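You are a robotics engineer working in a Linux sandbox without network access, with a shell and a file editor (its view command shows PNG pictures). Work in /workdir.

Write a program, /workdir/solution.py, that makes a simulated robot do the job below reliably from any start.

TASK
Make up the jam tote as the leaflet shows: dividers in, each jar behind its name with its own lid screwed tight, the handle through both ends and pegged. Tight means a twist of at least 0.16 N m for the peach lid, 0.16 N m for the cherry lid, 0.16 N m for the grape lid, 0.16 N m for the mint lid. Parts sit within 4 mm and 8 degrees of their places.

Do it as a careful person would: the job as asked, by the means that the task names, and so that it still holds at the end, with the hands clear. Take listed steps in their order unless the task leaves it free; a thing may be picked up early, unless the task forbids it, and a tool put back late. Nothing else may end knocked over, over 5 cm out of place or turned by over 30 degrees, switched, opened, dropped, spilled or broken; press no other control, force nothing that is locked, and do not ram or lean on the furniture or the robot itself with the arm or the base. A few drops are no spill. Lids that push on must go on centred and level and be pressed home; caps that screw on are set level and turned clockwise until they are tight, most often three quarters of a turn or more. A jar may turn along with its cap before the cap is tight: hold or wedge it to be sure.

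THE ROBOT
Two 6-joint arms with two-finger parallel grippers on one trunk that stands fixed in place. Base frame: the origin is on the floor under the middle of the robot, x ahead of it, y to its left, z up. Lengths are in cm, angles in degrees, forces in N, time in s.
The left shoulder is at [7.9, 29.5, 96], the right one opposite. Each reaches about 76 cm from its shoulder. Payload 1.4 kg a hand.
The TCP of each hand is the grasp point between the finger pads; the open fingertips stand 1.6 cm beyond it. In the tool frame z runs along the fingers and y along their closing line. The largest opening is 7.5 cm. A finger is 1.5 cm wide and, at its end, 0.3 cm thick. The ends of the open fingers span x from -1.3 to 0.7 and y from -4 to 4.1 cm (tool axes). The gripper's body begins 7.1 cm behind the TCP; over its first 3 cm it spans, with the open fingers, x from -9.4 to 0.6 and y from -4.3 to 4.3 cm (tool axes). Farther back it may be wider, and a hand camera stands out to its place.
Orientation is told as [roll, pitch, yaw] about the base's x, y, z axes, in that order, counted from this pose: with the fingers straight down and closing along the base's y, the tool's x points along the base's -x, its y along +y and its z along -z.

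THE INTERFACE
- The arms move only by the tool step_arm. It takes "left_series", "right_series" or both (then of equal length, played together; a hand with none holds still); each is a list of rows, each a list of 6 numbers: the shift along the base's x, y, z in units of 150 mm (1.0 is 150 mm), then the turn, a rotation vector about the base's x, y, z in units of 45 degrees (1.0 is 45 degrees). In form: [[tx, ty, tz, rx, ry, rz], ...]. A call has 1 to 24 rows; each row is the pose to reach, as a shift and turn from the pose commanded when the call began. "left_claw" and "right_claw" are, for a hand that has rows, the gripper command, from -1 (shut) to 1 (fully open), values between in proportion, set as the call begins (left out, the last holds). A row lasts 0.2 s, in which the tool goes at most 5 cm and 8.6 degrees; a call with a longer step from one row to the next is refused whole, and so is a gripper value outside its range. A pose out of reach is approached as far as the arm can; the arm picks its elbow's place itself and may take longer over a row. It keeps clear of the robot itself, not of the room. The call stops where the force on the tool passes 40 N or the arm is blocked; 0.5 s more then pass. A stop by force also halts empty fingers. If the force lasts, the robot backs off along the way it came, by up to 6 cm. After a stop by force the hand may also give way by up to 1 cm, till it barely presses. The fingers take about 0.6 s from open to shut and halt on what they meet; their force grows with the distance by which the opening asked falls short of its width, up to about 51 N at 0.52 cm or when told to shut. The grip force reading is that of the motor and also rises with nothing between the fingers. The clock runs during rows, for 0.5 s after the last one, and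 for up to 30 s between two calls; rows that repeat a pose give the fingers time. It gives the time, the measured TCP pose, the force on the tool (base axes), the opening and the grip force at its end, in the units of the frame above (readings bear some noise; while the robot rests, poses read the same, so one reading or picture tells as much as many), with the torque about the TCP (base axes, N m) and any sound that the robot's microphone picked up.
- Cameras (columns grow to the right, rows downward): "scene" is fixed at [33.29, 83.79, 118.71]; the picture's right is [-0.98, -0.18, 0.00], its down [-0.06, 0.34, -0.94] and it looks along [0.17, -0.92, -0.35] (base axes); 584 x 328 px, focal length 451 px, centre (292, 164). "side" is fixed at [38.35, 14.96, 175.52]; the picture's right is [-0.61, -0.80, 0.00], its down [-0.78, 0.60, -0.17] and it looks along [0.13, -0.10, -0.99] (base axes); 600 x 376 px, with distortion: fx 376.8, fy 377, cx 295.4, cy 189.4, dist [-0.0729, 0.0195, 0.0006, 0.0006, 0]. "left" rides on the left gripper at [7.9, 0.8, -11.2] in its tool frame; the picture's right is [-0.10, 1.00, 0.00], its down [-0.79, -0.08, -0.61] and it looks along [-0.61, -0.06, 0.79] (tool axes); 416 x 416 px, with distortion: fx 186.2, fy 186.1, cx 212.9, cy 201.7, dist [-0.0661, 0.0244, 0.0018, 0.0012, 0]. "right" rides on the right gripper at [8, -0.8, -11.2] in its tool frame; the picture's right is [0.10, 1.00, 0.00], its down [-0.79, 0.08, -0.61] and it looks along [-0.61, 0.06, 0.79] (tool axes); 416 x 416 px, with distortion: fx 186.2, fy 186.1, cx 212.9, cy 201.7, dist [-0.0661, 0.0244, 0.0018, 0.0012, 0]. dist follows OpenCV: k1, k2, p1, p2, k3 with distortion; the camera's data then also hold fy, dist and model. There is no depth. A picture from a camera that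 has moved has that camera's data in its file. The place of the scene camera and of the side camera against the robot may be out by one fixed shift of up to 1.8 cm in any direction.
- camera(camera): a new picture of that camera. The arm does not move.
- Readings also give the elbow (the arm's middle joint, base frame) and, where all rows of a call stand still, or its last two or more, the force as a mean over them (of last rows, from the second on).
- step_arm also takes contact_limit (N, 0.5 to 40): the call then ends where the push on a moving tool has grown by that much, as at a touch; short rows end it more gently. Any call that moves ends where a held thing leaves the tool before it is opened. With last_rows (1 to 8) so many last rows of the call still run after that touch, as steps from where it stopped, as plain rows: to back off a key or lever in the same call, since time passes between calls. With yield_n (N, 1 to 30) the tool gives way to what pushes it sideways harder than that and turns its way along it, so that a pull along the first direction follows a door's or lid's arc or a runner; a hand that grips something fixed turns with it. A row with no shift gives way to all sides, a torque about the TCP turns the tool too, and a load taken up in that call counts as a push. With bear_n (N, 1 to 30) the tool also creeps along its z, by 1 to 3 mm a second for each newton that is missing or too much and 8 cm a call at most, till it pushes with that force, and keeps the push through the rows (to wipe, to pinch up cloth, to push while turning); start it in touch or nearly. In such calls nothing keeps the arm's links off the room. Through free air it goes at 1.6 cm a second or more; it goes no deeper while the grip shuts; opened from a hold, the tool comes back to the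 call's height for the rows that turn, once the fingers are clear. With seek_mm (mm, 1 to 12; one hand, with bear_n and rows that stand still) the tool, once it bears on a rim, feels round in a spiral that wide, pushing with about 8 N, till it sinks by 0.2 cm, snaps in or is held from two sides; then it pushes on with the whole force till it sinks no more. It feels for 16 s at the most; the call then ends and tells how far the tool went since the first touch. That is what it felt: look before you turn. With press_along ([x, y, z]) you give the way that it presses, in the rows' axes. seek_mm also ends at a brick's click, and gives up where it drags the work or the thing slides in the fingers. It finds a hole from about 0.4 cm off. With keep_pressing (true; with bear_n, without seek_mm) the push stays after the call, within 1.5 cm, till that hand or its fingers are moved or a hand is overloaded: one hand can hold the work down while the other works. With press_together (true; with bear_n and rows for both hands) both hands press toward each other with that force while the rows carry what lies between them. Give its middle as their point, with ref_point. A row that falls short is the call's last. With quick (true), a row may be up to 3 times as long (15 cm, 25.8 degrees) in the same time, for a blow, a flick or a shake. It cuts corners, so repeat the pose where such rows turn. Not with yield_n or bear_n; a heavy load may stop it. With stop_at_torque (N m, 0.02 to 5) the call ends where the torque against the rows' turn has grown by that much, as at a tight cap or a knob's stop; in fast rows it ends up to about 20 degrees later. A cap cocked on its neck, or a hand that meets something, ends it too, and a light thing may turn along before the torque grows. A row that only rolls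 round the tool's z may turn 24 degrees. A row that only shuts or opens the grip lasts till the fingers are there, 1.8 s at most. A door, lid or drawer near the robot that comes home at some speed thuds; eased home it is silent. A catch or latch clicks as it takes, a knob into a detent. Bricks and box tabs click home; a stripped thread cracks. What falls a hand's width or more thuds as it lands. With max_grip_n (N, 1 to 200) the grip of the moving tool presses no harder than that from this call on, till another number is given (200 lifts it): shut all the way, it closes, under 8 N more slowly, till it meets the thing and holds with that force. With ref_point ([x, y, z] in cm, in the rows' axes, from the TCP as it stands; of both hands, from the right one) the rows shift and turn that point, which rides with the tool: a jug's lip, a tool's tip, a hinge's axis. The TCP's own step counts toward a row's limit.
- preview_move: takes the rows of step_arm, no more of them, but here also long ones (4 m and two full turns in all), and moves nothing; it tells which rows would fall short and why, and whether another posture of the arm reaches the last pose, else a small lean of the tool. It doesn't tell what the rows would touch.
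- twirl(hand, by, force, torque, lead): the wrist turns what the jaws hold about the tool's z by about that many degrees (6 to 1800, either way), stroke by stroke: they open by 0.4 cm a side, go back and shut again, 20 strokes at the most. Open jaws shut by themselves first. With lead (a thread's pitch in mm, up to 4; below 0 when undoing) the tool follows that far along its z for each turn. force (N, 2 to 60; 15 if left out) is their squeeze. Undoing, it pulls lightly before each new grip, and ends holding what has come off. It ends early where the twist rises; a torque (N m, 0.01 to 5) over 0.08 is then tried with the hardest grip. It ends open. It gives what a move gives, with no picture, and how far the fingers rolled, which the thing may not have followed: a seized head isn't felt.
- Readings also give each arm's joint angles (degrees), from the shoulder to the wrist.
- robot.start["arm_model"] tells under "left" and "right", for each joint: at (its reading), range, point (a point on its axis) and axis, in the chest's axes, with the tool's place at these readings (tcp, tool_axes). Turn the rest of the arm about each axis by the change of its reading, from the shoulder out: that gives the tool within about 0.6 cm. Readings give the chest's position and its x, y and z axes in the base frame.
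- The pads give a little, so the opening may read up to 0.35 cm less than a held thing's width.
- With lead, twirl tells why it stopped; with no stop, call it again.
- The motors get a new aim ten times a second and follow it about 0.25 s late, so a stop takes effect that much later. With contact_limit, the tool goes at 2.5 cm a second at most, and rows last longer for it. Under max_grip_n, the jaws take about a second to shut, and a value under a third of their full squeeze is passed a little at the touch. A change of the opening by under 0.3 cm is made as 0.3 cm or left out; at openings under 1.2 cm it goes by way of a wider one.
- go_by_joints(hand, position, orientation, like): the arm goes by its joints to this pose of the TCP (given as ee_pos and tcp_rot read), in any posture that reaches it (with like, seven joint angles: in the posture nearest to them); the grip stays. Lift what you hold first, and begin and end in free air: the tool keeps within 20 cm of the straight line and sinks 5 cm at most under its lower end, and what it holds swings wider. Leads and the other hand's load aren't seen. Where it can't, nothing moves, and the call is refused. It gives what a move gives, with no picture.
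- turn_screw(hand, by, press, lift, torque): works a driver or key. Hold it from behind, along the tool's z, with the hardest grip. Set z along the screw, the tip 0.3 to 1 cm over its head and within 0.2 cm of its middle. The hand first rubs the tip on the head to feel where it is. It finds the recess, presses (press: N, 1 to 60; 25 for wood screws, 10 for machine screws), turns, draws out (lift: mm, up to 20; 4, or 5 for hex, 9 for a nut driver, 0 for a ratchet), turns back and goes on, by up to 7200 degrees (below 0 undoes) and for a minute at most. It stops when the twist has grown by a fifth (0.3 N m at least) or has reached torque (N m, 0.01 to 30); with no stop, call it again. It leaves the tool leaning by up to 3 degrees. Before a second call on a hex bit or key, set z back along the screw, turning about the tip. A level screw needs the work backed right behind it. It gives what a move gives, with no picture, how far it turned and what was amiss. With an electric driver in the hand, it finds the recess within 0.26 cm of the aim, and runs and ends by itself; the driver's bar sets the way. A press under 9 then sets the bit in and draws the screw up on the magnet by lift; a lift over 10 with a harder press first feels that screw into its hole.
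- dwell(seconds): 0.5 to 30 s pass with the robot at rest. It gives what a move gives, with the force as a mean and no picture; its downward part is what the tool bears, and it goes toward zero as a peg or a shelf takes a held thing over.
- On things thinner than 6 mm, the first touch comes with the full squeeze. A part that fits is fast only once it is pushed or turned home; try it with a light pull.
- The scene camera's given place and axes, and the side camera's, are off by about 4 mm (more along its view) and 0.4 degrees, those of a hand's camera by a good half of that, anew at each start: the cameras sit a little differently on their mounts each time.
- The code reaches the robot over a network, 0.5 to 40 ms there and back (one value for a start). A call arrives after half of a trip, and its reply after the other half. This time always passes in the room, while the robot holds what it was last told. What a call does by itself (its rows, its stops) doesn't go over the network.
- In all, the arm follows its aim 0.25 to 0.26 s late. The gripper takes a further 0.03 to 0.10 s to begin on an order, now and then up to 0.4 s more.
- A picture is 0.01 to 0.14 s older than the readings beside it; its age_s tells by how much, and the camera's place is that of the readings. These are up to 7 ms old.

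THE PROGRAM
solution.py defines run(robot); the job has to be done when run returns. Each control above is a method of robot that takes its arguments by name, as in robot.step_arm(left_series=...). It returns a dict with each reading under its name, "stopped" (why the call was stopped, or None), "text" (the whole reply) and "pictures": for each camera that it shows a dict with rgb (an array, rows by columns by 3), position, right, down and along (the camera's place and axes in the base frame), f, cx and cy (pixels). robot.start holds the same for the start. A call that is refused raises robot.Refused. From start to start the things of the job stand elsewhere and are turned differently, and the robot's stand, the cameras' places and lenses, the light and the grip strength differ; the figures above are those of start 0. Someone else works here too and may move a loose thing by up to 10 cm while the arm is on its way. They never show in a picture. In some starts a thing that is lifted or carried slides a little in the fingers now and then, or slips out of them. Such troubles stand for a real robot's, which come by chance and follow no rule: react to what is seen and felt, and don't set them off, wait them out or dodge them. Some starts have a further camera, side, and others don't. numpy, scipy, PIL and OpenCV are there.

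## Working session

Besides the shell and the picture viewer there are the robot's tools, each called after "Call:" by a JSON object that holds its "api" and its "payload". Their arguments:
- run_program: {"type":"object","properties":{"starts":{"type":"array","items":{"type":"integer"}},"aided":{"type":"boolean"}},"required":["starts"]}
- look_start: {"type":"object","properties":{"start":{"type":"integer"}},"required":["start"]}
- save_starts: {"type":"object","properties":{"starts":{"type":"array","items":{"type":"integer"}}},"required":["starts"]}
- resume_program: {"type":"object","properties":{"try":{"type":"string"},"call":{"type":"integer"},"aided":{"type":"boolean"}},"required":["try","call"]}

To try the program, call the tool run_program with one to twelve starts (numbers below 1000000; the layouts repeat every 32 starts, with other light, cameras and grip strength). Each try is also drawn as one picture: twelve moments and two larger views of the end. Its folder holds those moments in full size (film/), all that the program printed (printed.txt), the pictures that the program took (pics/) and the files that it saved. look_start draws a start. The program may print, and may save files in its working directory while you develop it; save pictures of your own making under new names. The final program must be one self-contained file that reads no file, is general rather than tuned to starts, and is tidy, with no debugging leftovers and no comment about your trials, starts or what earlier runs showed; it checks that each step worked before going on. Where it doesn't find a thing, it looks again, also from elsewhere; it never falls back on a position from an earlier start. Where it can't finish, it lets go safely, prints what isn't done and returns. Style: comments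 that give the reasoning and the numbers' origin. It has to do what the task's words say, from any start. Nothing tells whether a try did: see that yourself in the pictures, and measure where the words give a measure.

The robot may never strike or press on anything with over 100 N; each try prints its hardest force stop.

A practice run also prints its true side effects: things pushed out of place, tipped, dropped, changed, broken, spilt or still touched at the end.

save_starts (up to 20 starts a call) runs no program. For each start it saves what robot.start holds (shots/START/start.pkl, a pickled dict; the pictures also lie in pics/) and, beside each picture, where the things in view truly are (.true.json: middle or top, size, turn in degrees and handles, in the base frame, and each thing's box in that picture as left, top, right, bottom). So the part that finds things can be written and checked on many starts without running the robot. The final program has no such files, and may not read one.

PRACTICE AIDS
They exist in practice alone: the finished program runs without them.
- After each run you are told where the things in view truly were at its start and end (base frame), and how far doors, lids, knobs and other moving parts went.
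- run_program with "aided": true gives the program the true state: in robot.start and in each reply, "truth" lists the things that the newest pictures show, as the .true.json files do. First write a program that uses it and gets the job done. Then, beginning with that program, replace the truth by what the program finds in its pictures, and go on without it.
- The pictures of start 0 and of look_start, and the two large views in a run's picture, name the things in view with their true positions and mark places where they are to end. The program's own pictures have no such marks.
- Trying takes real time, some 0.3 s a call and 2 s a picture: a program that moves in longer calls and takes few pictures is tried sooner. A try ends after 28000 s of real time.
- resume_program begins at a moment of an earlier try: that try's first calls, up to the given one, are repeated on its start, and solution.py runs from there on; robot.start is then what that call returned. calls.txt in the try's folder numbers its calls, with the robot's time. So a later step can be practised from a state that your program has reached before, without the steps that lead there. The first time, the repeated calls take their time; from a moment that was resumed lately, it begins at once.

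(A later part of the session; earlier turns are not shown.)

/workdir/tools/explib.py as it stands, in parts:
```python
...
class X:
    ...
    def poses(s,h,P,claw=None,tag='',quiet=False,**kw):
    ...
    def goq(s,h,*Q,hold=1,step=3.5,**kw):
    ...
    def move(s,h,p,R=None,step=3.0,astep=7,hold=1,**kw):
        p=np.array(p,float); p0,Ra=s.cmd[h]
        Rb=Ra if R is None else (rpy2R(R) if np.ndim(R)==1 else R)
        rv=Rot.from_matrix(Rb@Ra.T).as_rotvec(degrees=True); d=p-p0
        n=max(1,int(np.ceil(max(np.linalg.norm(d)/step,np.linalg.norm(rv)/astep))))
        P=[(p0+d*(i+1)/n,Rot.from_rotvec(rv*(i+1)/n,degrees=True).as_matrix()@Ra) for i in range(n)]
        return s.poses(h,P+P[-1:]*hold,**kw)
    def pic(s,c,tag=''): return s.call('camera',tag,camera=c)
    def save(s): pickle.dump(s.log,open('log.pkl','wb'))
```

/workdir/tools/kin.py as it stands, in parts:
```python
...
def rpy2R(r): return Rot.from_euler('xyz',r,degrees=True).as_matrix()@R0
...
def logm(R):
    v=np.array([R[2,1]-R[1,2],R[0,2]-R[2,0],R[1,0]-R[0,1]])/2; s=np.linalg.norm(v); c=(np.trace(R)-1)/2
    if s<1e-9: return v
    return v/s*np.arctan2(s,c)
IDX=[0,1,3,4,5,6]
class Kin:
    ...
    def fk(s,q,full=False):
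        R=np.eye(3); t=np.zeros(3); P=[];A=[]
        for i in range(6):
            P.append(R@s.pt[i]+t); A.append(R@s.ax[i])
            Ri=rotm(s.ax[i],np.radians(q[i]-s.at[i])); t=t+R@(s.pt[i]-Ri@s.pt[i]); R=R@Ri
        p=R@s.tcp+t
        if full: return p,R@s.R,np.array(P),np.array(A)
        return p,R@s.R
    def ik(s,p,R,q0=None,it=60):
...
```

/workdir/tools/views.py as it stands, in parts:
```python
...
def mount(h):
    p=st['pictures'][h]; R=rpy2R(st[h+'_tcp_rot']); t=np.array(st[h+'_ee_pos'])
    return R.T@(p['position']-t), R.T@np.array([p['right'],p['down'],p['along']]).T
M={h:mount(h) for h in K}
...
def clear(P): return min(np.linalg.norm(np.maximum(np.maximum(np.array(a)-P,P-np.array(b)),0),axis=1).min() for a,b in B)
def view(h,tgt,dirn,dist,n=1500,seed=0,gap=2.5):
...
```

View /workdir/tmp/a.png

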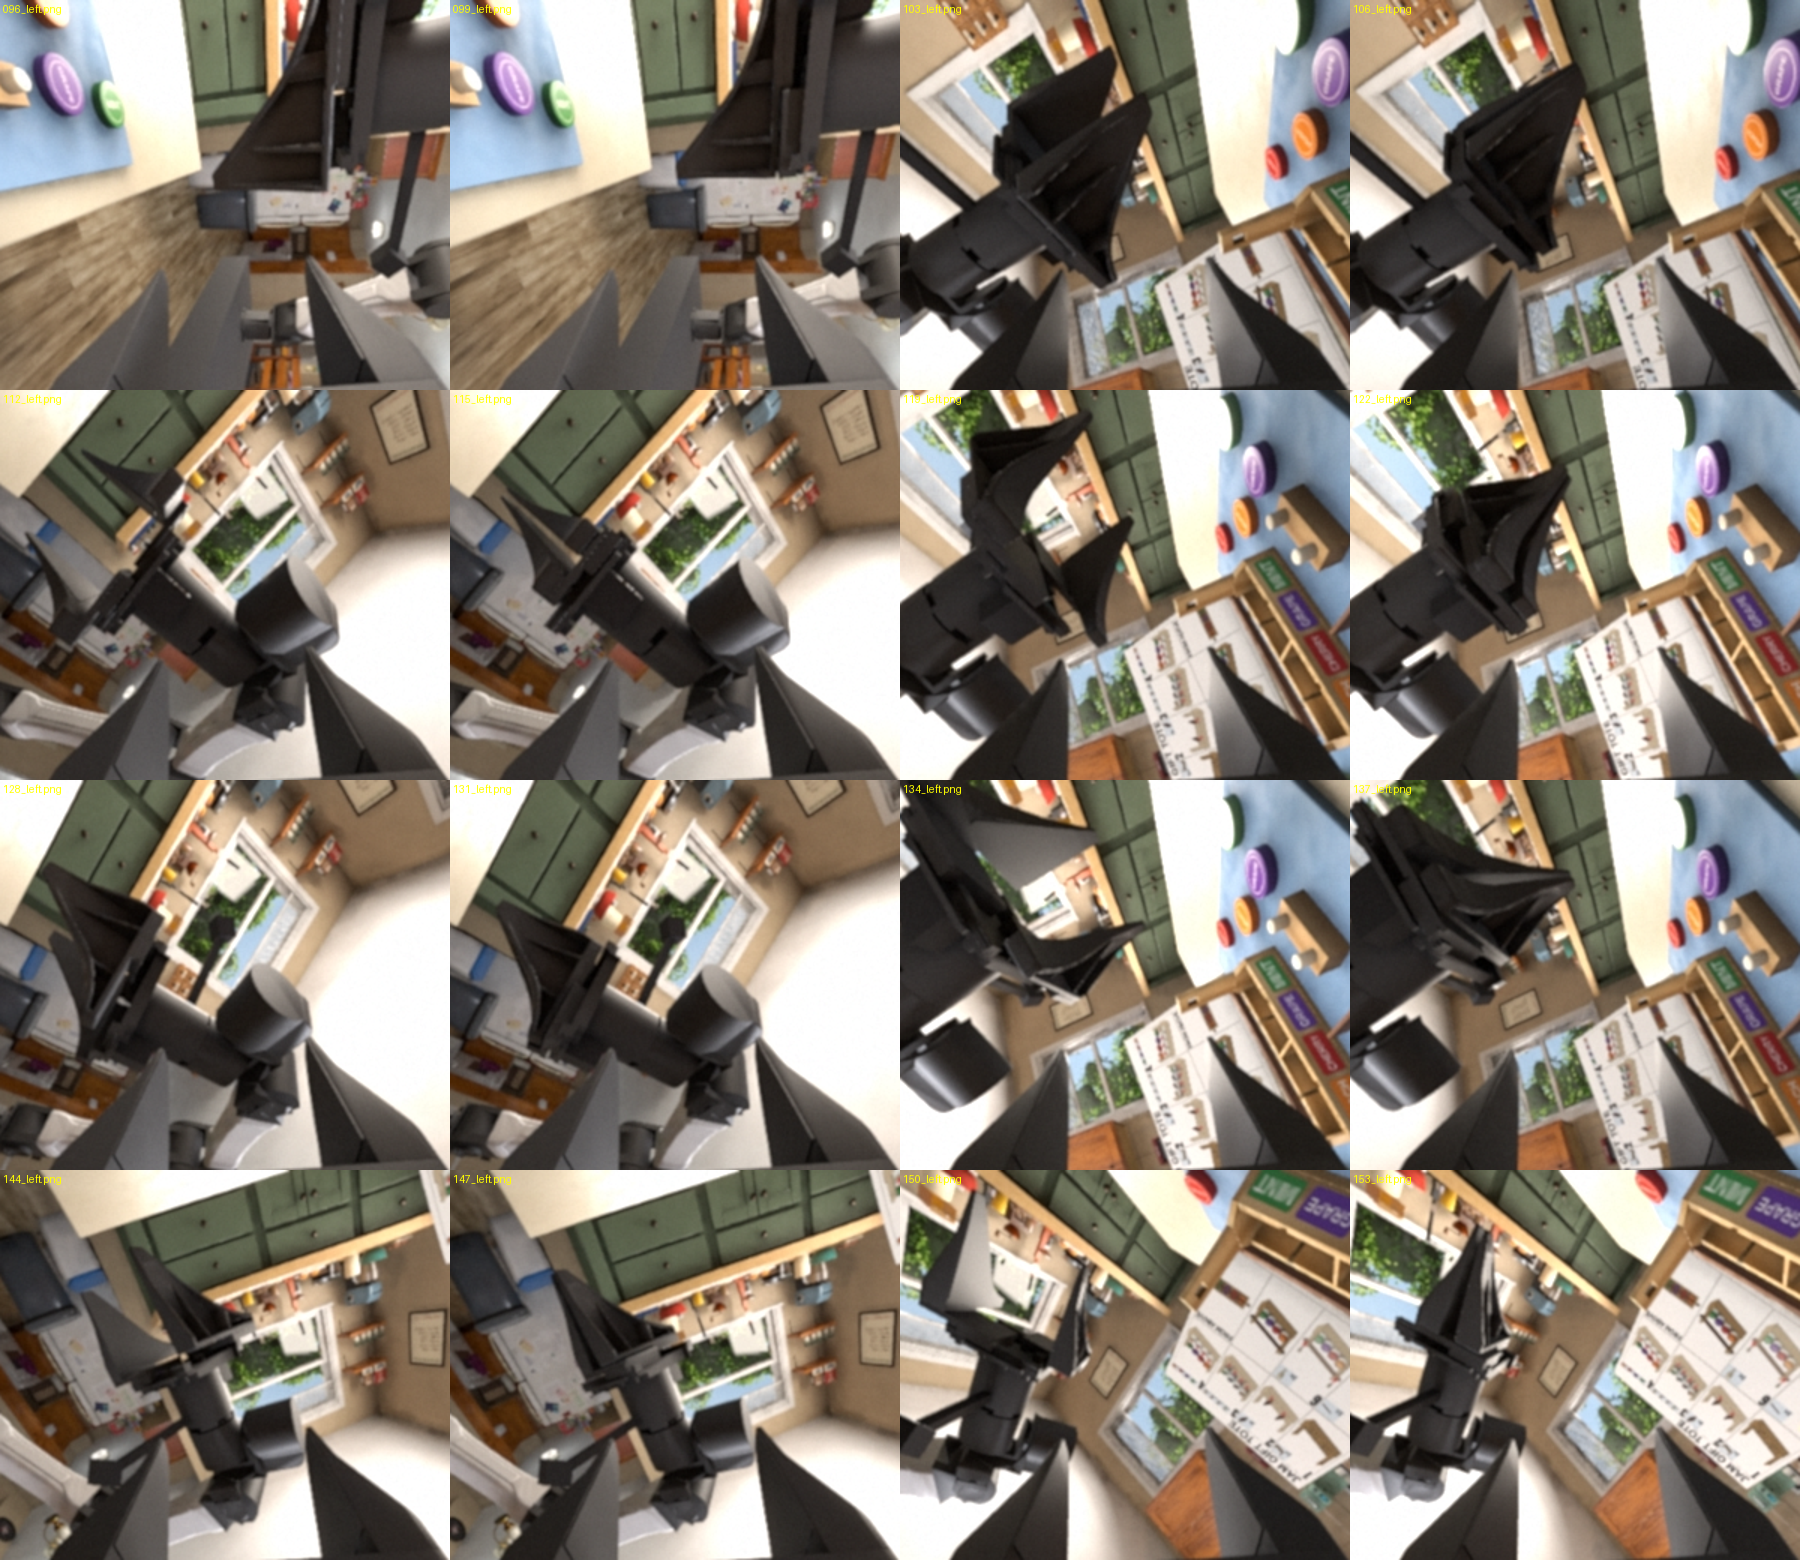

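```bash
cd /workdir; cat tools/kin.py tools/explib.py > solution.py; cat >> solution.py <<'E'
def run(robot):
    x=X(robot)
    try: go(x)
    finally: x.save()
def go(x):
    HOME=[-25,5,90,70,90,-25]
    x.goq('right',HOME)
    h='left'; k=x.K[h]
    q0=k.ik(np.array([54,8,92.]),rpy2R([0,-40,0]),[20,50,70,50,90,0])[0]
    x.goq(h,q0-[0,20,0,0,0,0],q0)
    W=np.array([.3,1.7,.9,1.1,.8,.7])
    for j in (1,2,3,0):
        e=np.eye(6)[j]
        x.goq(h,q0-3*e,quiet=True); x.goq(h,q0,quiet=True)
        for a in np.arange(0,1.51,.1): x.goq(h,q0+a*e,tag=f'ramp{j}',quiet=True,hold=0)
        qc=q0+(1.5-W[j])*e; x.goq(h,qc,tag=f'mid{j}',quiet=True)
        for sg in (-1,1):
          for a in (0,.2,.4,.6,.8,1.0,1.3,1.6):
            qr=np.array(x.last[h+'_joint angles'])[IDX]; qc=q0.copy(); qc[j]=qr[j]
            x.poses(h,[k.fk(qc),k.fk(qc+sg*(W[j]+a)*e),k.fk(qc)],tag=f'pulse{j} {sg*a}',quiet=True)
    # push the left post of the tote sideways with shut fingers
    x.goq(h,k.ik(np.array([56,24,92.]),rpy2R([0,-35,0]),q0)[0],claw=-.9)
    x.move(h,[55,20,85]); x.pic(h)
    for i in range(10):
        x.move(h,[55,19-i*.8,85],tag='push')
    x.pic(h); x.pic('side')
    x.move(h,[55,20,85]); x.move(h,[50,20,95]); x.pic(h)
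E
```

```text
(no output)
```

Call:
{"api": "run_program", "payload": {"starts": [0]}}

```text
start 0: the program ran to its end; ended at 150 s after 160 calls; force stops 0; side effects: none; picture: runs/008_start0/film.png
truly, at the start (base frame, cm): divider middle [45.5, 13.5, 76.4], turned -90.0 degrees; divider middle [45.5, 8.5, 76.4], turned -90.0 degrees; peach jam jar middle [61.0, 28.5, 77.4], turned -90.0 degrees; cherry jam jar middle [45.0, 28.5, 77.4], turned -90.0 degrees; grape jam jar middle [53.0, 23.0, 77.4], turned -90.0 degrees; mint jam jar middle [67.5, 22.5, 77.4], turned -90.0 degrees; handle bar middle [67.5, 2.0, 76.6], turned -90.0 degrees; handle peg middle [45.5, 2.2, 76.6], turned -90.0 degrees; handle peg middle [45.5, -2.2, 76.6], turned -90.0 degrees; peach lid middle [53.0, -11.0, 75.4], turned -90.0 degrees; cherry lid middle [61.0, -16.5, 75.4], turned -90.0 degrees; grape lid middle [46.4, -9.5, 75.4], turned -173.0 degrees; mint lid middle [45.5, -16.8, 75.4], turned -90.0 degrees; wooden tote middle [56.0, 6.0, 81.1], turned -90.0 degrees; prep board middle [56.0, 6.0, 75.4], turned -90.0 degrees; orange t-shirt middle [61.1, 49.3, 77.2], its own corners (two of the hem, then the upper outer ends) [[61.6, 41.4, 74.1], [60.7, 48.6, 74.1], [70.9, 54.2, 74.1], [53.4, 43.8, 74.1]], the middle of its top edge [63.3, 57.7, 74.5], 21% lying open
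truly, at the end (base frame, cm): divider middle [45.5, 13.5, 76.4], turned -90.0 degrees; divider middle [45.5, 8.5, 76.4], turned -90.0 degrees; peach jam jar middle [61.0, 28.5, 77.4], turned -90.0 degrees; cherry jam jar middle [45.0, 28.5, 77.4], turned -90.0 degrees; grape jam jar middle [53.0, 23.0, 77.4], turned -90.0 degrees; mint jam jar middle [67.5, 22.5, 77.4], turned -90.0 degrees; handle bar middle [67.5, 2.0, 76.6], turned -90.0 degrees; handle peg middle [45.5, 2.2, 76.6], turned -90.0 degrees; handle peg middle [45.5, -2.2, 76.6], turned -90.0 degrees; peach lid middle [52.8, -13.1, 75.4], turned -96.0 degrees; cherry lid middle [61.0, -16.5, 75.4], turned -90.0 degrees; grape lid middle [46.4, -9.5, 75.4], turned -173.0 degrees; mint lid middle [45.5, -16.8, 75.4], turned -90.0 degrees; prep board middle [56.0, 6.0, 75.4], turned -90.0 degrees; wooden tote middle [56.6, 0.3, 81.1], turned -89.0 degrees; orange t-shirt middle [61.1, 49.3, 77.2], its own corners (two of the hem, then the upper outer ends) [[61.6, 41.4, 74.1], [60.7, 48.6, 74.1], [70.9, 54.2, 74.1], [53.4, 43.8, 74.1]], the middle of its top edge [63.3, 57.7, 74.5], 21% lying open
 right cmd [ 33.86 -45.04 101.9 ] [ -6.5 -13.6   0.8] -> [33.99, -44.85, 101.64] [-5.7, -12.7, 0.0] F [1.3, 0.1, 0.7] gap 7.51 0.1 t 3.0
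 left cmd [54.  8. 92.] [ -0. -40.   0.] -> [53.42, 8.37, 92.46] [0.2, -39.5, -0.7] F [-1.1, 0.3, 0.0] gap 7.51 0.1 t 6.7
 left cmd [56. 24. 92.] [ -0. -35.   0.] -> [56.51, 24.26, 91.04] [0.7, -34.4, 0.9] F [2.3, -0.3, 0.8] gap 0.27 0.1 t 137.2
 left cmd [55. 20. 85.] [ -0. -35.   0.] -> [55.21, 20.08, 86.25] [-0.3, -35.5, -0.6] F [0.8, 1.0, 0.1] gap 0.27 0.0 t 138.5
push left cmd [55. 19. 85.] [ -0. -35.   0.] -> [55.07, 19.09, 86.01] [-0.3, -35.6, -0.6] F [-0.6, 0.4, 1.4] gap 0.27 0.1 t 139.4
push left cmd [55.  18.2 85. ] [ -0. -35.   0.] -> [54.86, 18.43, 85.69] [-0.2, -35.3, -0.5] F [-2.7, 0.4, 0.3] gap 0.27 0.0 t 140.3
push left cmd [55.  17.4 85. ] [ -0. -35.   0.] -> [54.85, 18.38, 85.7] [1.0, -35.6, -0.4] F [-4.1, 2.3, 0.9] gap 0.27 0.1 t 141.2
push left cmd [55.  16.6 85. ] [ -0. -35.   0.] -> [55.01, 17.31, 85.72] [0.7, -36.0, -0.4] F [-3.3, 2.1, 0.3] gap 0.27 0.0 t 142.2
push left cmd [55.  15.8 85. ] [ -0. -35.   0.] -> [55.13, 16.65, 85.73] [0.8, -36.2, -0.3] F [-3.1, 2.0, 0.9] gap 0.27 0.0 t 143.1
push left cmd [55. 15. 85.] [ -0. -35.   0.] -> [55.17, 15.85, 85.75] [0.7, -36.2, -0.3] F [-1.9, 1.3, 0.4] gap 0.27 0.0 t 144.0
push left cmd [55.  14.2 85. ] [ -0. -35.   0.] -> [55.15, 14.88, 85.78] [0.6, -36.3, -0.3] F [-3.6, 2.1, 0.7] gap 0.27 0.0 t 144.9
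push left cmd [55.  13.4 85. ] [ -0. -35.   0.] -> [55.23, 14.19, 85.8] [0.7, -36.2, -0.3] F [-3.4, 3.2, 0.5] gap 0.27 0.1 t 145.8
push left cmd [55.  12.6 85. ] [ -0. -35.   0.] -> [55.2, 13.39, 85.84] [0.7, -36.2, -0.3] F [-3.0, 2.5, 0.1] gap 0.27 0.1 t 146.7
push left cmd [55.  11.8 85. ] [ -0. -35.   0.] -> [55.19, 12.63, 85.84] [0.6, -36.2, -0.3] F [-3.4, 2.8, -0.6] gap 0.27 0.0 t 147.6
 left cmd [55. 20. 85.] [ -0. -35.   0.] -> [54.6, 20.47, 83.85] [0.8, -33.1, 0.7] F [2.8, -1.2, -1.1] gap 0.27 0.0 t 149.0
 left cmd [50. 20. 95.] [ -0. -35.   0.] -> [50.47, 20.21, 94.1] [0.2, -34.8, -0.4] F [0.5, 0.6, -0.5] gap 0.27 0.0 t 150.5
```

```bash
cd /workdir; d=$(ls -d runs/* | tail -1); cat > tmp/fr.py <<'E'
import sys; sys.path.insert(0,'tools')
from kin import *
import pickle
from scipy.optimize import least_squares
np.set_printoptions(suppress=True,linewidth=220,precision=2)
L=pickle.load(open(sys.argv[1]+'/log.pkl','rb'))
k=Kin(L[0][2],'left'); q0=None
def qfine(o,h='left'):
    q0=np.array(o[h+'_joint angles'])[IDX]; Rr=rpy2R(o[h+'_tcp_rot'])
    def f(q):
        p,R,P,A=k.fk(q,True)
        return np.r_[(q-q0)/.03,(p-o[h+'_ee_pos'])/.005,(P[2]-o[h+'_elbow'])/.005,np.degrees(logm(R@Rr.T))/.03]
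    return least_squares(f,q0).x
out={}; prev=None
for n,a,o in L[1:]:
    if n=='step_arm':
        q=qfine(o); t=a['tag']
        if t[:4] in('ramp','puls'):
            j=int(t.split()[0][-1]); out.setdefault(t.split()[0],[]).append((q-prev)[j])
            out.setdefault(t.split()[0]+'_others',[]).append(np.abs(np.delete(q-prev,j)).max())
        prev=q
for t in out: print(t,np.array(out[t]))
E
python3 tmp/fr.py $d
```

```text
ramp1 [0.   0.   0.01 0.31 0.   0.02 0.02 0.22 0.   0.01 0.02 0.4  0.09 0.02 0.   0.09]
ramp1_others [0.01 0.01 0.04 0.05 0.01 0.08 0.19 0.1  0.01 0.02 0.18 0.13 0.09 0.04 0.04 0.15]
pulse1 [-0.01 -0.   -0.   -0.    0.01 -0.01 -0.01 -0.03  0.02  0.    0.   -0.01  0.    0.11  0.09  0.37]
pulse1_others [0.03 0.05 0.01 0.05 0.04 0.02 0.05 0.02 0.03 0.04 0.01 0.03 0.   0.1  0.04 0.14]
ramp2 [ 0.    0.01  0.   -0.1   0.2   0.    0.01  0.    0.01  0.28  0.01  0.01  0.19  0.    0.05  0.28]
ramp2_others [0.02 0.01 0.01 0.08 0.14 0.01 0.02 0.01 0.01 0.05 0.02 0.03 0.02 0.01 0.03 0.01]
pulse2 [ 0.04  0.   -0.01 -0.02 -0.05  0.03 -0.3  -0.01  0.25 -0.07  0.07  0.04  0.25  0.34  0.31  1.07]
pulse2_others [0.04 0.07 0.02 0.05 0.13 0.12 0.04 0.03 0.08 0.14 0.13 0.04 0.12 0.09 0.02 0.03]
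ramp3 [ 0.01  0.01  0.67  0.31 -0.03  0.01  0.    0.02  0.    0.31  0.09  0.01 -0.02  0.32  0.07 -0.01]
ramp3_others [0.   0.02 0.21 0.11 0.02 0.02 0.05 0.04 0.04 0.05 0.06 0.01 0.02 0.07 0.02 0.02]
pulse3 [-0.03  0.03 -0.13 -0.    0.02 -0.05 -0.27 -0.04 -0.01 -0.    0.11  0.09  0.01  0.09  0.52  0.74]
pulse3_others [0.02 0.05 0.03 0.01 0.32 0.09 0.02 0.04 0.03 0.05 0.03 0.02 0.01 0.04 0.06 0.05]
ramp0 [ 0.01 -0.    0.03  0.01  0.03  0.01  0.02  0.01  0.01  0.25  0.1   0.05  0.02  0.07  0.17 -0.  ]
ramp0_others [0.06 0.05 0.06 0.02 0.02 0.05 0.04 0.02 0.03 0.09 0.06 0.05 0.05 0.04 0.1  0.22]
pulse0 [-0.06 -0.1  -0.02  0.03  0.11 -0.09 -0.19 -0.34 -0.01 -0.01  0.04  0.03  0.12  0.19  0.37  0.53]
pulse0_others [0.03 0.1  0.01 0.03 0.16 0.16 0.08 0.09 0.03 0.01 0.02 0.03 0.09 0.08 0.05 0.1 ]
```

```bash
cd /workdir; mkdir -p src
cat > src/10_math.py <<'E'
import itertools

import cv2
import numpy as np
from scipy.spatial.transform import Rotation

# ---------------------------------------------------------------- poses
# Lengths are in cm. A pose is a 4 x 4 matrix; a twist is (shift, rotation vector in radians).

EX, EY, EZ = np.eye(3)
FINGERS_DOWN = np.diag([-1.0, 1.0, -1.0])  # the tool's axes at roll = pitch = yaw = 0
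DEG = np.pi / 180


def unit(v):
    v = np.asarray(v, float)
    return v / (np.linalg.norm(v, axis=-1, keepdims=True) + 1e-12)


def norm(v):
    return float(np.linalg.norm(v))


def turn(axis, degrees):
    """Rotation matrix about a unit axis."""
    x, y, z = axis
    c, s = np.cos(degrees * DEG), np.sin(degrees * DEG)
    k = 1 - c
    return np.array([[c + x * x * k, x * y * k - z * s, x * z * k + y * s],
                     [y * x * k + z * s, c + y * y * k, y * z * k - x * s],
                     [z * x * k - y * s, z * y * k + x * s, c + z * z * k]])


def exp_rot(v):
    return turn(unit(v), norm(v) / DEG)


def log_rot(R):
    v = np.array([R[2, 1] - R[1, 2], R[0, 2] - R[2, 0], R[1, 0] - R[0, 1]]) / 2
    s, c = norm(v), (np.trace(R) - 1) / 2
    if s < 1e-6:
        return v if c > 0 else Rotation.from_matrix(R).as_rotvec()
    return v / s * np.arctan2(s, c)


def pose(p=(0, 0, 0), R=None):
    T = np.eye(4)
    T[:3, 3] = p
    if R is not None:
        T[:3, :3] = R
    return T


def inv(T):
    return pose(-T[:3, :3].T @ T[:3, 3], T[:3, :3].T)


def apply(T, points):
    return np.asarray(points, float) @ T[:3, :3].T + T[:3, 3]


def shifted(T, shift):
    return pose(shift) @ T


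def about(point, R):
    """The motion that turns by R about a point."""
    return pose(point - R @ point, R)


def twist(A, B):
    """The twist that takes pose A to pose B."""
    return np.r_[B[:3, 3] - A[:3, 3], log_rot(B[:3, :3] @ A[:3, :3].T)]


def twisted(T, x):
    return pose(T[:3, 3] + x[:3], exp_rot(x[3:]) @ T[:3, :3])


def square(R):
    """The rotation nearest to a matrix of rounded figures."""
    u, _, v = np.linalg.svd(R)
    return u @ v


def angle(a, b):
    return float(np.arccos(np.clip(unit(a) @ unit(b), -1, 1))) / DEG


def heading(v):
    return float(np.arctan2(v[1], v[0])) / DEG


def wrap(degrees, period=360):
    return (degrees + period / 2) % period - period / 2


def align(a, b):
    """The smallest rotation that takes direction a to direction b."""
    return turn(unit(np.cross(a, b)), angle(a, b))


def flat(x, y, yaw=0.0, z=0.0):
    return pose((x, y, z), turn(EZ, yaw))
E
cat > src/20_shapes.py <<'E'


# ---------------------------------------------------------------- shapes
# Every thing is modelled as a few convex solids. They serve to predict the edges that a camera
# sees, to tell what hides what, and to keep the arm clear.

# Colours as (log red/green, log blue/green), which light and shade change little.
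COLOURS = {"board": (-0.24, 0.27), "wood": (0.24, -0.48), "walnut": (0.40, -0.17),
           "peg": (0.08, -0.17), "table": (0.04, -0.12), "grey": (0.02, 0.02),
           "peach": (0.52, -0.80), "cherry": (1.10, 0.05), "grape": (0.42, 0.78),
           "mint": (-0.62, -0.55), "peach jam": (0.48, -0.95), "cherry jam": (0.95, 0.05),
           "grape jam": (0.32, 0.50), "mint jam": (-0.45, -0.85), "glass": (0, 0), "unknown": (0, 0)}
MATERIAL = {name: i for i, name in enumerate(COLOURS)}
CHROMA = np.array(list(COLOURS.values()), np.float32)
UNKNOWN, GLASS = MATERIAL["unknown"], MATERIAL["glass"]
EDGE_STEP = 0.12  # between edge samples: under 2 px at the nearest working distance


class Shape:
    def __init__(self):
        self.solids, self.points, self.tangents, self.cones, self.corners = [], [], [], [], []

    def line(self, a, b):
        n = max(1, int(norm(b - a) / EDGE_STEP + 0.37))
        self.points.append(a + np.outer((np.arange(n) + 0.5) / n, b - a))
        self.tangents.append(np.tile(unit(b - a), (n, 1)))

    def loft(self, A, B, material, edges=True):
        """The convex solid between two outlines with equally many corners."""
        A, B = np.array(A, float), np.array(B, float)
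        A1, B1 = np.roll(A, -1, 0), np.roll(B, -1, 0)
        normals = unit(np.vstack([np.cross(A, A1).sum(0), np.cross(B, B1).sum(0),
                                  np.cross(B1 - A, B - A1)]))
        corners = np.vstack([A, B])
        on_face = np.vstack([A[:1], B[:1], A])
        normals *= np.sign(((on_face - corners.mean(0)) * normals).sum(1))[:, None]
        self.solids.append((normals, (corners @ normals.T).max(0), MATERIAL[material]))
        self.corners.append(corners)
        if edges:
            for a, b in zip(np.vstack([A, B, A]), np.vstack([A1, B1, B])):
                self.line(a, b)
        return self

    def box(self, x, y, z, material, edges=True):
        ring = [(x[0], y[0]), (x[1], y[0]), (x[1], y[1]), (x[0], y[1])]
        return self.loft(*[[(a, b, c) for a, b in ring] for c in z], material, edges)

    def plate(self, outline, y, material, edges=True):
        """An outline in x and z, extruded along y."""
        return self.loft(*[[(a, b, c) for a, c in outline] for b in y], material, edges)

    def circle(self, radius, z):
        a = np.linspace(0, 2 * np.pi, int(2 * np.pi * radius / EDGE_STEP + 0.37), endpoint=False)
        self.points.append(np.c_[radius * np.cos(a), radius * np.sin(a), np.full_like(a, z)])
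        self.tangents.append(np.c_[-np.sin(a), np.cos(a), 0 * a])

    def lathe(self, profile, material, edges=True):
        """A round solid about z from (radius, z) pairs."""
        a = np.arange(24) * np.pi / 12
        ring = lambda r, z: np.c_[r * np.cos(a), r * np.sin(a), np.full(24, z)]
        for low, high in zip(profile, profile[1:]):
            self.loft(ring(*low), ring(*high), material, False)
            if edges:
                self.cones.append(low + high)
        for r, z in profile if edges else ():
            self.circle(r, z)
        return self

    def done(self):
        most = max(len(s[1]) for s in self.solids)
        self.normals = np.array([np.resize(s[0], (most, 3)) for s in self.solids], np.float32)
        self.offsets = np.array([np.resize(s[1], most) for s in self.solids], np.float32)
        self.materials = np.array([s[2] for s in self.solids])
        self.points = np.vstack(self.points + [np.zeros((0, 3))])
        self.tangents = np.vstack(self.tangents + [np.zeros((0, 3))])
        self.low = np.array([c.min(0) for c in self.corners])
        self.high = np.array([c.max(0) for c in self.corners])
        self.middle = (self.low.min(0) + self.high.max(0)) / 2
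        self.radius = norm(self.high.max(0) - self.middle)
        return self

    def edges(self, eye):
        """Edge samples and their directions, with the outlines of round solids as seen from eye."""
        points, tangents = [self.points], [self.tangents]
        for r0, z0, r1, z1 in self.cones:
            touch = (r0 + (r1 - r0) / (z1 - z0) * (eye[2] - z0)) / (np.hypot(*eye[:2]) + 1e-9)
            n = max(1, int((z1 - z0) / EDGE_STEP + 0.37))
            for side in (-1, 1) if abs(touch) < 1 else ():
                a = np.arctan2(eye[1], eye[0]) + side * np.arccos(touch)
                out = np.array([np.cos(a), np.sin(a), 0])
                low, high = r0 * out + z0 * EZ, r1 * out + z1 * EZ
                points.append(low + np.outer((np.arange(n) + 0.5) / n, high - low))
                tangents.append(np.tile(unit(high - low), (n, 1)))
        return np.vstack(points), np.vstack(tangents)

    def cast(self, eye, rays):
        """For rays from eye: the distance to the first hit (inf for none), its material and normal."""
        far = np.full(len(rays), np.inf)
        material, normal = np.full(len(rays), UNKNOWN), np.zeros((len(rays), 3))
        rays = rays.astype(np.float32)
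        for normals, offsets, kind, low, high in zip(self.normals, self.offsets, self.materials,
                                                     self.low, self.high):
            to, size = (low + high) / 2 - eye, norm(high - low) / 2
            slack = to @ to - size * size
            near = np.flatnonzero(rays @ to > np.sqrt(slack)) if slack > 0 else np.arange(len(rays))
            if not len(near):
                continue
            slope = rays[near] @ normals.T
            slope[np.abs(slope) < 1e-9] = 1e-9
            t = (offsets - normals @ eye).astype(np.float32) / slope
            entries = np.where(slope < 0, t, -np.inf)
            face = entries.argmax(1)
            entry = entries[np.arange(len(near)), face]
            hit = (entry > 0) & (entry < np.where(slope > 0, t, np.inf).min(1)) & (entry < far[near])
            k = near[hit]
            far[k], material[k], normal[k] = entry[hit], kind, normals[face[hit]]
        return far, material, normal

    def distance(self, points):
        """How far points lie outside the shape; a little short of the truth off its corners."""
        depth = points.astype(np.float32) @ self.normals.reshape(-1, 3).T - self.offsets.ravel()
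        return depth.reshape(len(points), *self.offsets.shape).max(2).min(1)


def pm(half):
    return -half, half
E
cat > src/40_vision.py <<'E'


# ---------------------------------------------------------------- seeing
# The joint readings are degrees off, so each picture is matched against the edges of the model.
# That gives the true pose of the hand and of the things in view, relative to each other.


class Thing:
    def __init__(self, name, shape, T):
        self.name, self.shape, self.T = name, shape, T


class Picture:
    def __init__(self, data):
        self.rgb = np.ascontiguousarray(data["rgb"][..., :3], np.float32)
        self.focal = np.array([data["f"], data.get("fy", data["f"])], float)
        self.centre = np.array([data["cx"], data["cy"]], float) - 0.5  # whole numbers at pixel centres
        self.dist = np.array(data.get("dist", np.zeros(5)), float)
        self.size = np.array(self.rgb.shape[1::-1])
        self.told = pose(data["position"], square(np.array([data["right"], data["down"], data["along"]]).T))

    def project(self, points):
        """Pixels of points in the camera's frame; far outside the picture for points out of view."""
        seen = points[..., 2] > 0.5
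        xy = points[..., :2] / np.where(seen, points[..., 2], 1)[..., None]
        x, y = xy[..., 0], xy[..., 1]
        r2 = x * x + y * y
        k1, k2, p1, p2, k3 = self.dist
        gain = 1 + r2 * (k1 + r2 * (k2 + r2 * k3))
        bent = np.stack([x * gain + 2 * p1 * x * y + p2 * (r2 + 2 * x * x),
                         y * gain + p1 * (r2 + 2 * y * y) + 2 * p2 * x * y], -1)
        return np.where((seen & (r2 < 3))[..., None], bent * self.focal + self.centre, -1e4)

    def rays(self, pixels):
        K = np.array([[self.focal[0], 0, self.centre[0]], [0, self.focal[1], self.centre[1]], [0, 0, 1]])
        xy = cv2.undistortPoints(np.asarray(pixels, float).reshape(-1, 1, 2), K, self.dist)[:, 0]
        return unit(np.c_[xy, np.ones(len(xy))])

    def inside(self, pixels, border=3):
        return ((pixels > border) & (pixels < self.size - 1 - border)).all(-1)

    def colours(self, pixels):
        """Interpolated colours at a two-dimensional array of pixels."""
        return cv2.remap(self.rgb, pixels.astype(np.float32), None, cv2.INTER_LINEAR,
                         borderMode=cv2.BORDER_REPLICATE)


def chroma(rgb):
    logs = np.log(rgb + 12)  # the offset keeps grain in dark places from reading as colour
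    return logs[..., [0, 2]] - logs[..., 1:2]


def likeness(seen, wanted):
    """0 to 1: how well a chroma fits a material's, which glare may pale and shade may deepen."""
    size = (wanted * wanted).sum(-1) + 1e-6
    scale = np.clip((seen * wanted).sum(-1) / size, 0.4, 1.6)
    miss = ((seen - scale[..., None] * wanted) ** 2).sum(-1)
    return np.exp(-0.5 * miss / (0.085 + 0.17 * scale * np.sqrt(size)) ** 2)


def cast(scene, camera, rays):
    """First hits of rays (camera frame) among (shape, pose) pairs: distance, material, normal, owner."""
    far, owner = np.full(len(rays), np.inf), np.full(len(rays), -1)
    material, normal = np.full(len(rays), UNKNOWN), np.zeros((len(rays), 3))
    for i, (shape, T) in enumerate(scene):
        local = inv(T) @ camera
        f, m, n = shape.cast(local[:3, 3], rays @ local[:3, :3].T)
        k = f < far
        far[k], material[k], normal[k], owner[k] = f[k], m[k], n[k] @ T[:3, :3].T, i
    return far, material, normal, owner


class Edges:
    """Samples of the model's edges that a camera should see, with the materials on both sides."""

    def __init__(self, picture, camera, scene, wanted, spacing, clean):
        parts = []
        for i in wanted:
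            shape, T = scene[i]
            local = inv(camera) @ T
            points, tangents = shape.edges(inv(local)[:3, 3])
            seen = apply(local, points)
            pixels = picture.project(seen)
            k = np.flatnonzero(picture.inside(pixels))
            step = picture.project(seen[k] + EDGE_STEP * tangents[k] @ local[:3, :3].T) - pixels[k]
            length = np.minimum(np.linalg.norm(step, axis=1), spacing)
            keep = (np.diff(np.r_[0, np.cumsum(length) // spacing]) > 0) & (length > 0.1)
            k, along = k[keep], unit(step[keep])
            parts.append((np.full(len(k), i), k, points[k], seen[k], pixels[k], along))
        self.owner, self.index, self.local, seen, self.pixels, along = map(np.concatenate, zip(*parts))
        self.across = along[:, ::-1] * [-1, 1]
        self.sides = np.zeros((len(seen), 2), int)
        if not len(seen):
            return
        # An edge counts if nothing hides it, the surfaces on its two sides differ, and each of
        # them is at least `clean` pixels wide, so that blur does not merge it with the next edge.
        offsets = np.array([-clean, -0.35, 0.35, clean])
        probes = self.pixels[None] + offsets[:, None, None] * self.across[None]
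        far, material, normal, owner = (a.reshape(4, len(seen), *a.shape[1:])
                                        for a in cast(scene, camera, picture.rays(probes)))
        depth = np.linalg.norm(seen, axis=1)
        slack = 0.25 + 0.012 * depth
        bend = lambda a, b: np.linalg.norm(normal[a] - normal[b], axis=1)
        far = np.minimum(far, 1e3)
        visible = far[1:3].min(0) > depth - slack
        own = ((owner[1:3] == self.owner) & (far[1:3] < depth + 2 * slack)).any(0)
        differ = (material[1] != material[2]) | (bend(1, 2) > 0.5) | (np.abs(far[1] - far[2]) > 4 * slack)
        wide = ((material[0] == material[1]) & (material[3] == material[2])
                & (bend(0, 1) < 0.8) & (bend(2, 3) < 0.8))
        self.sides = material[1:3].T
        self.keep(visible & own & differ & wide)

    def keep(self, mask):
        for name in ("owner", "index", "local", "pixels", "across", "sides"):
            setattr(self, name, getattr(self, name)[mask])

    def scan(self, picture, reach):
        """Looks across each edge. Gives the offsets (px), the contrast there and a 0 to 1 score
        for how much the picture at each offset looks like that edge."""
        t = np.arange(-2 * reach - 4, 2 * reach + 5) / 2
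        line = self.pixels[:, None] + t[None, :, None] * self.across[:, None]
        along = self.across[:, None, ::-1] * [1, -1]
        profile = sum(picture.colours(line + s * along) for s in (-1.2, 0, 1.2)) / 3
        contrast = np.linalg.norm(profile[:, 6:-2] - profile[:, 2:-6], axis=2)
        score = contrast ** 2 / (contrast ** 2 + (12 + 0.12 * profile[:, 4:-4].mean(2)) ** 2)
        tint = chroma(profile)
        for side, seen in zip(self.sides.T, (tint[:, :-8], tint[:, 8:])):
            like = likeness(seen, CHROMA[side][:, None])
            like[(side == UNKNOWN) | (side == GLASS)] = 0.7
            score *= 0.2 + 0.8 * like
        return t[4:-4], contrast, score * picture.inside(line[:, 4:-4], 1)


class Free:
    """An unknown pose: a correction about `point`, with prior twists `spread` (6 x n, one sigma)."""

    def __init__(self, point, spread):
        self.point, self.spread = np.array(point, float), np.array(spread, float)
        self.z = np.zeros(self.spread.shape[1])
        self.cov = self.spread @ self.spread.T

    def motion(self):
        x = self.spread @ self.z
        return shifted(about(self.point, exp_rot(x[3:])), x[:3])

    def sigma(self, point, directions):
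        """The uncertainty that is left at a point, along the worst of the given directions."""
        J = np.array([np.r_[d, np.cross(point - self.point, d)] for d in directions])
        return float(np.sqrt(np.linalg.eigvalsh(J @ self.cov @ J.T).max()))


class Placed:
    """A shape or a picture at a guessed pose, moved by a chain of unknowns (the outermost first)."""

    def __init__(self, what, guess, chain=(), name=None, measure=True):
        self.what, self.guess, self.chain, self.name, self.measure = what, guess, tuple(chain), name, measure

    @property
    def T(self):
        T = self.guess
        for free in reversed(self.chain):
            T = free.motion() @ T
        return T


class Match:
    """Fits unknown poses so that the model's edges fall on those in the pictures.
    views is a list of (placed picture, list of placed shapes)."""

    def __init__(self, views):
        self.views = views
        self.free = list({id(f): f for camera, scene in views for p in [camera] + scene for f in p.chain}.values())
        ends = np.cumsum([len(f.z) for f in self.free])
        self.slot = {id(f): slice(end - len(f.z), end) for f, end in zip(self.free, ends)}
        self.rng = np.random.default_rng(0)

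    @property
    def z(self):
        return np.concatenate([f.z for f in self.free])

    @z.setter
    def z(self, value):
        for f in self.free:
            f.z = value[self.slot[id(f)]].copy()

    def predict(self, spacing, clean):
        self.edges = [Edges(camera.what, camera.T, [(p.what, p.T) for p in scene],
                            [i for i, p in enumerate(scene) if p.measure], spacing, clean)
                      for camera, scene in self.views]

    def linearise(self):
        """Moves the samples to the present poses; gives their shift across the edge per unknown."""
        rows = []
        for (camera, scene), edges in zip(self.views, self.edges):
            world = np.zeros((len(edges.owner), 3))
            for i in np.unique(edges.owner):
                world[edges.owner == i] = apply(scene[i].T, edges.local[edges.owner == i])
            eye = camera.T
            seen = apply(inv(eye), world)
            edges.pixels = camera.what.project(seen)
            slope = np.stack([((camera.what.project(seen + 0.01 * e) - edges.pixels) * edges.across).sum(1)
                              for e in np.eye(3)], 1) / 0.01 @ eye[:3, :3].T
            slope[~camera.what.inside(edges.pixels, -30)] = 0
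            J = np.zeros((len(world), len(self.z)))
            for f in self.free:
                sign = np.array([f in p.chain for p in scene], float)[edges.owner] - (f in camera.chain)
                lever = world - apply(f.motion(), f.point)
                J[:, self.slot[id(f)]] = sign[:, None] * np.c_[slope, np.cross(lever, slope)] @ f.spread
            rows.append(J)
        return np.vstack(rows)

    def scan(self, reach):
        scans = [e.scan(camera.what, reach) for (camera, _), e in zip(self.views, self.edges) if len(e.owner)]
        return scans[0][0], np.vstack([s[1] for s in scans]), np.vstack([s[2] for s in scans])

    def search(self, only=None, scale=1.0):
        """Coarse step: tries thousands of poses from the prior against the scanned edges and
        narrows down on the best. With `only`, just those unknowns are varied."""
        self.predict(5, 1.0)
        J = self.linearise()
        vary = np.zeros(J.shape[1], bool)
        for f in only or self.free:
            vary[self.slot[id(f)]] = True
        moves = np.abs(J[:, vary]).sum(1) > 0
        if moves.sum() < 6:
            return
        J = J[moves][:, vary]
        spread = scale * np.percentile(np.linalg.norm(J, axis=1), 75)
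        reach = int(np.clip(3 * spread, 6, 45))
        score = self.scan(reach)[2][moves].astype(np.float32)
        rows, start = np.arange(len(J)) * score.shape[1], self.z[vary]
        tries = self.rng.normal(size=(2500, vary.sum())) * scale
        tries[0] = 0
        for blur in np.geomspace(max(0.3 * spread, 1.2), 1.0, 6):
            wide = cv2.dilate(score, np.ones((1, 2 * int(blur) + 1), np.uint8))
            wide = cv2.GaussianBlur(wide, (0, 1), 1.5 * blur, borderType=cv2.BORDER_CONSTANT).ravel()
            at = np.clip(np.rint(2 * (tries @ J.T + reach)), 0, score.shape[1] - 1).astype(int)
            merit = wide[at + rows].sum(1) - 0.25 * ((start + tries) ** 2).sum(1)
            best = tries[np.argsort(-merit)[:40]]
            jitter = self.rng.normal(size=(1200, 40)) @ (best - best.mean(0)) / np.sqrt(40)
            tries = np.vstack([best, best[self.rng.integers(0, 40, 1200)] + 0.5 * jitter])
        z = self.z
        z[vary] += best[0]
        self.z = z

    def refine(self, widths=(3.0, 2.0, 1.2, 0.8, 0.8)):
        """Fine step: Gauss-Newton on the sub-pixel offsets of the nearest fitting edges."""
        for i, width in enumerate(widths):
            if i in (0, 2):
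                self.predict(3, 1.8)
            J = self.linearise()
            self.offset = self.weight = self.hit = np.zeros(len(J))
            if len(J) < 3:
                return self
            t, contrast, score = self.scan(int(2.5 * width) + 2)
            left, mid, right = contrast[:, :-2], contrast[:, 1:-1], contrast[:, 2:]
            peaks = (mid >= left) & (mid > right)
            pick = (peaks * score[:, 1:-1] * np.exp(-0.5 * (t[1:-1] / (1.3 * width)) ** 2)).argmax(1)
            at = np.arange(len(J)), pick
            curve = np.minimum(left[at] - 2 * mid[at] + right[at], -1e-6)
            self.offset = t[1:-1][pick] + np.clip(0.25 * (left[at] - right[at]) / curve, -0.25, 0.25)
            quality = score[:, 1:-1][at] * peaks[at]
            z, step = self.z, np.zeros(J.shape[1])
            for _ in range(4):
                # Samples count as 0.7 px each, thrice their scatter, since neighbours err alike.
                self.weight = quality / (1 + ((self.offset - J @ step) / (0.6 * width)) ** 2) ** 2 / 0.7 ** 2
                H = (J.T * self.weight) @ J + np.eye(len(z))
                step = np.linalg.solve(H, J.T @ (self.weight * self.offset) - z)
            self.z = z + step
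            self.offset = self.offset - J @ step
            self.hit = np.minimum(quality / 0.3, 1) * np.exp(-0.5 * (self.offset / 0.7) ** 2)
        cov = np.linalg.inv(H)
        for f in self.free:
            f.cov = f.spread @ cov[self.slot[id(f)], self.slot[id(f)]] @ f.spread.T
        self.cov = cov
        return self

    def support(self, name=None, view=None):
        """The share of a thing's expected edge samples that were found, and their number."""
        chosen = np.concatenate([np.array([(name is None or p.name == name) and view in (None, k)
                                           for p in scene], bool)[edges.owner]
                                 for k, ((_, scene), edges) in enumerate(zip(self.views, self.edges))])
        return (float(self.hit[chosen].mean()) if chosen.any() else 0.0), int(chosen.sum())
E
```

```text
(no output)
```

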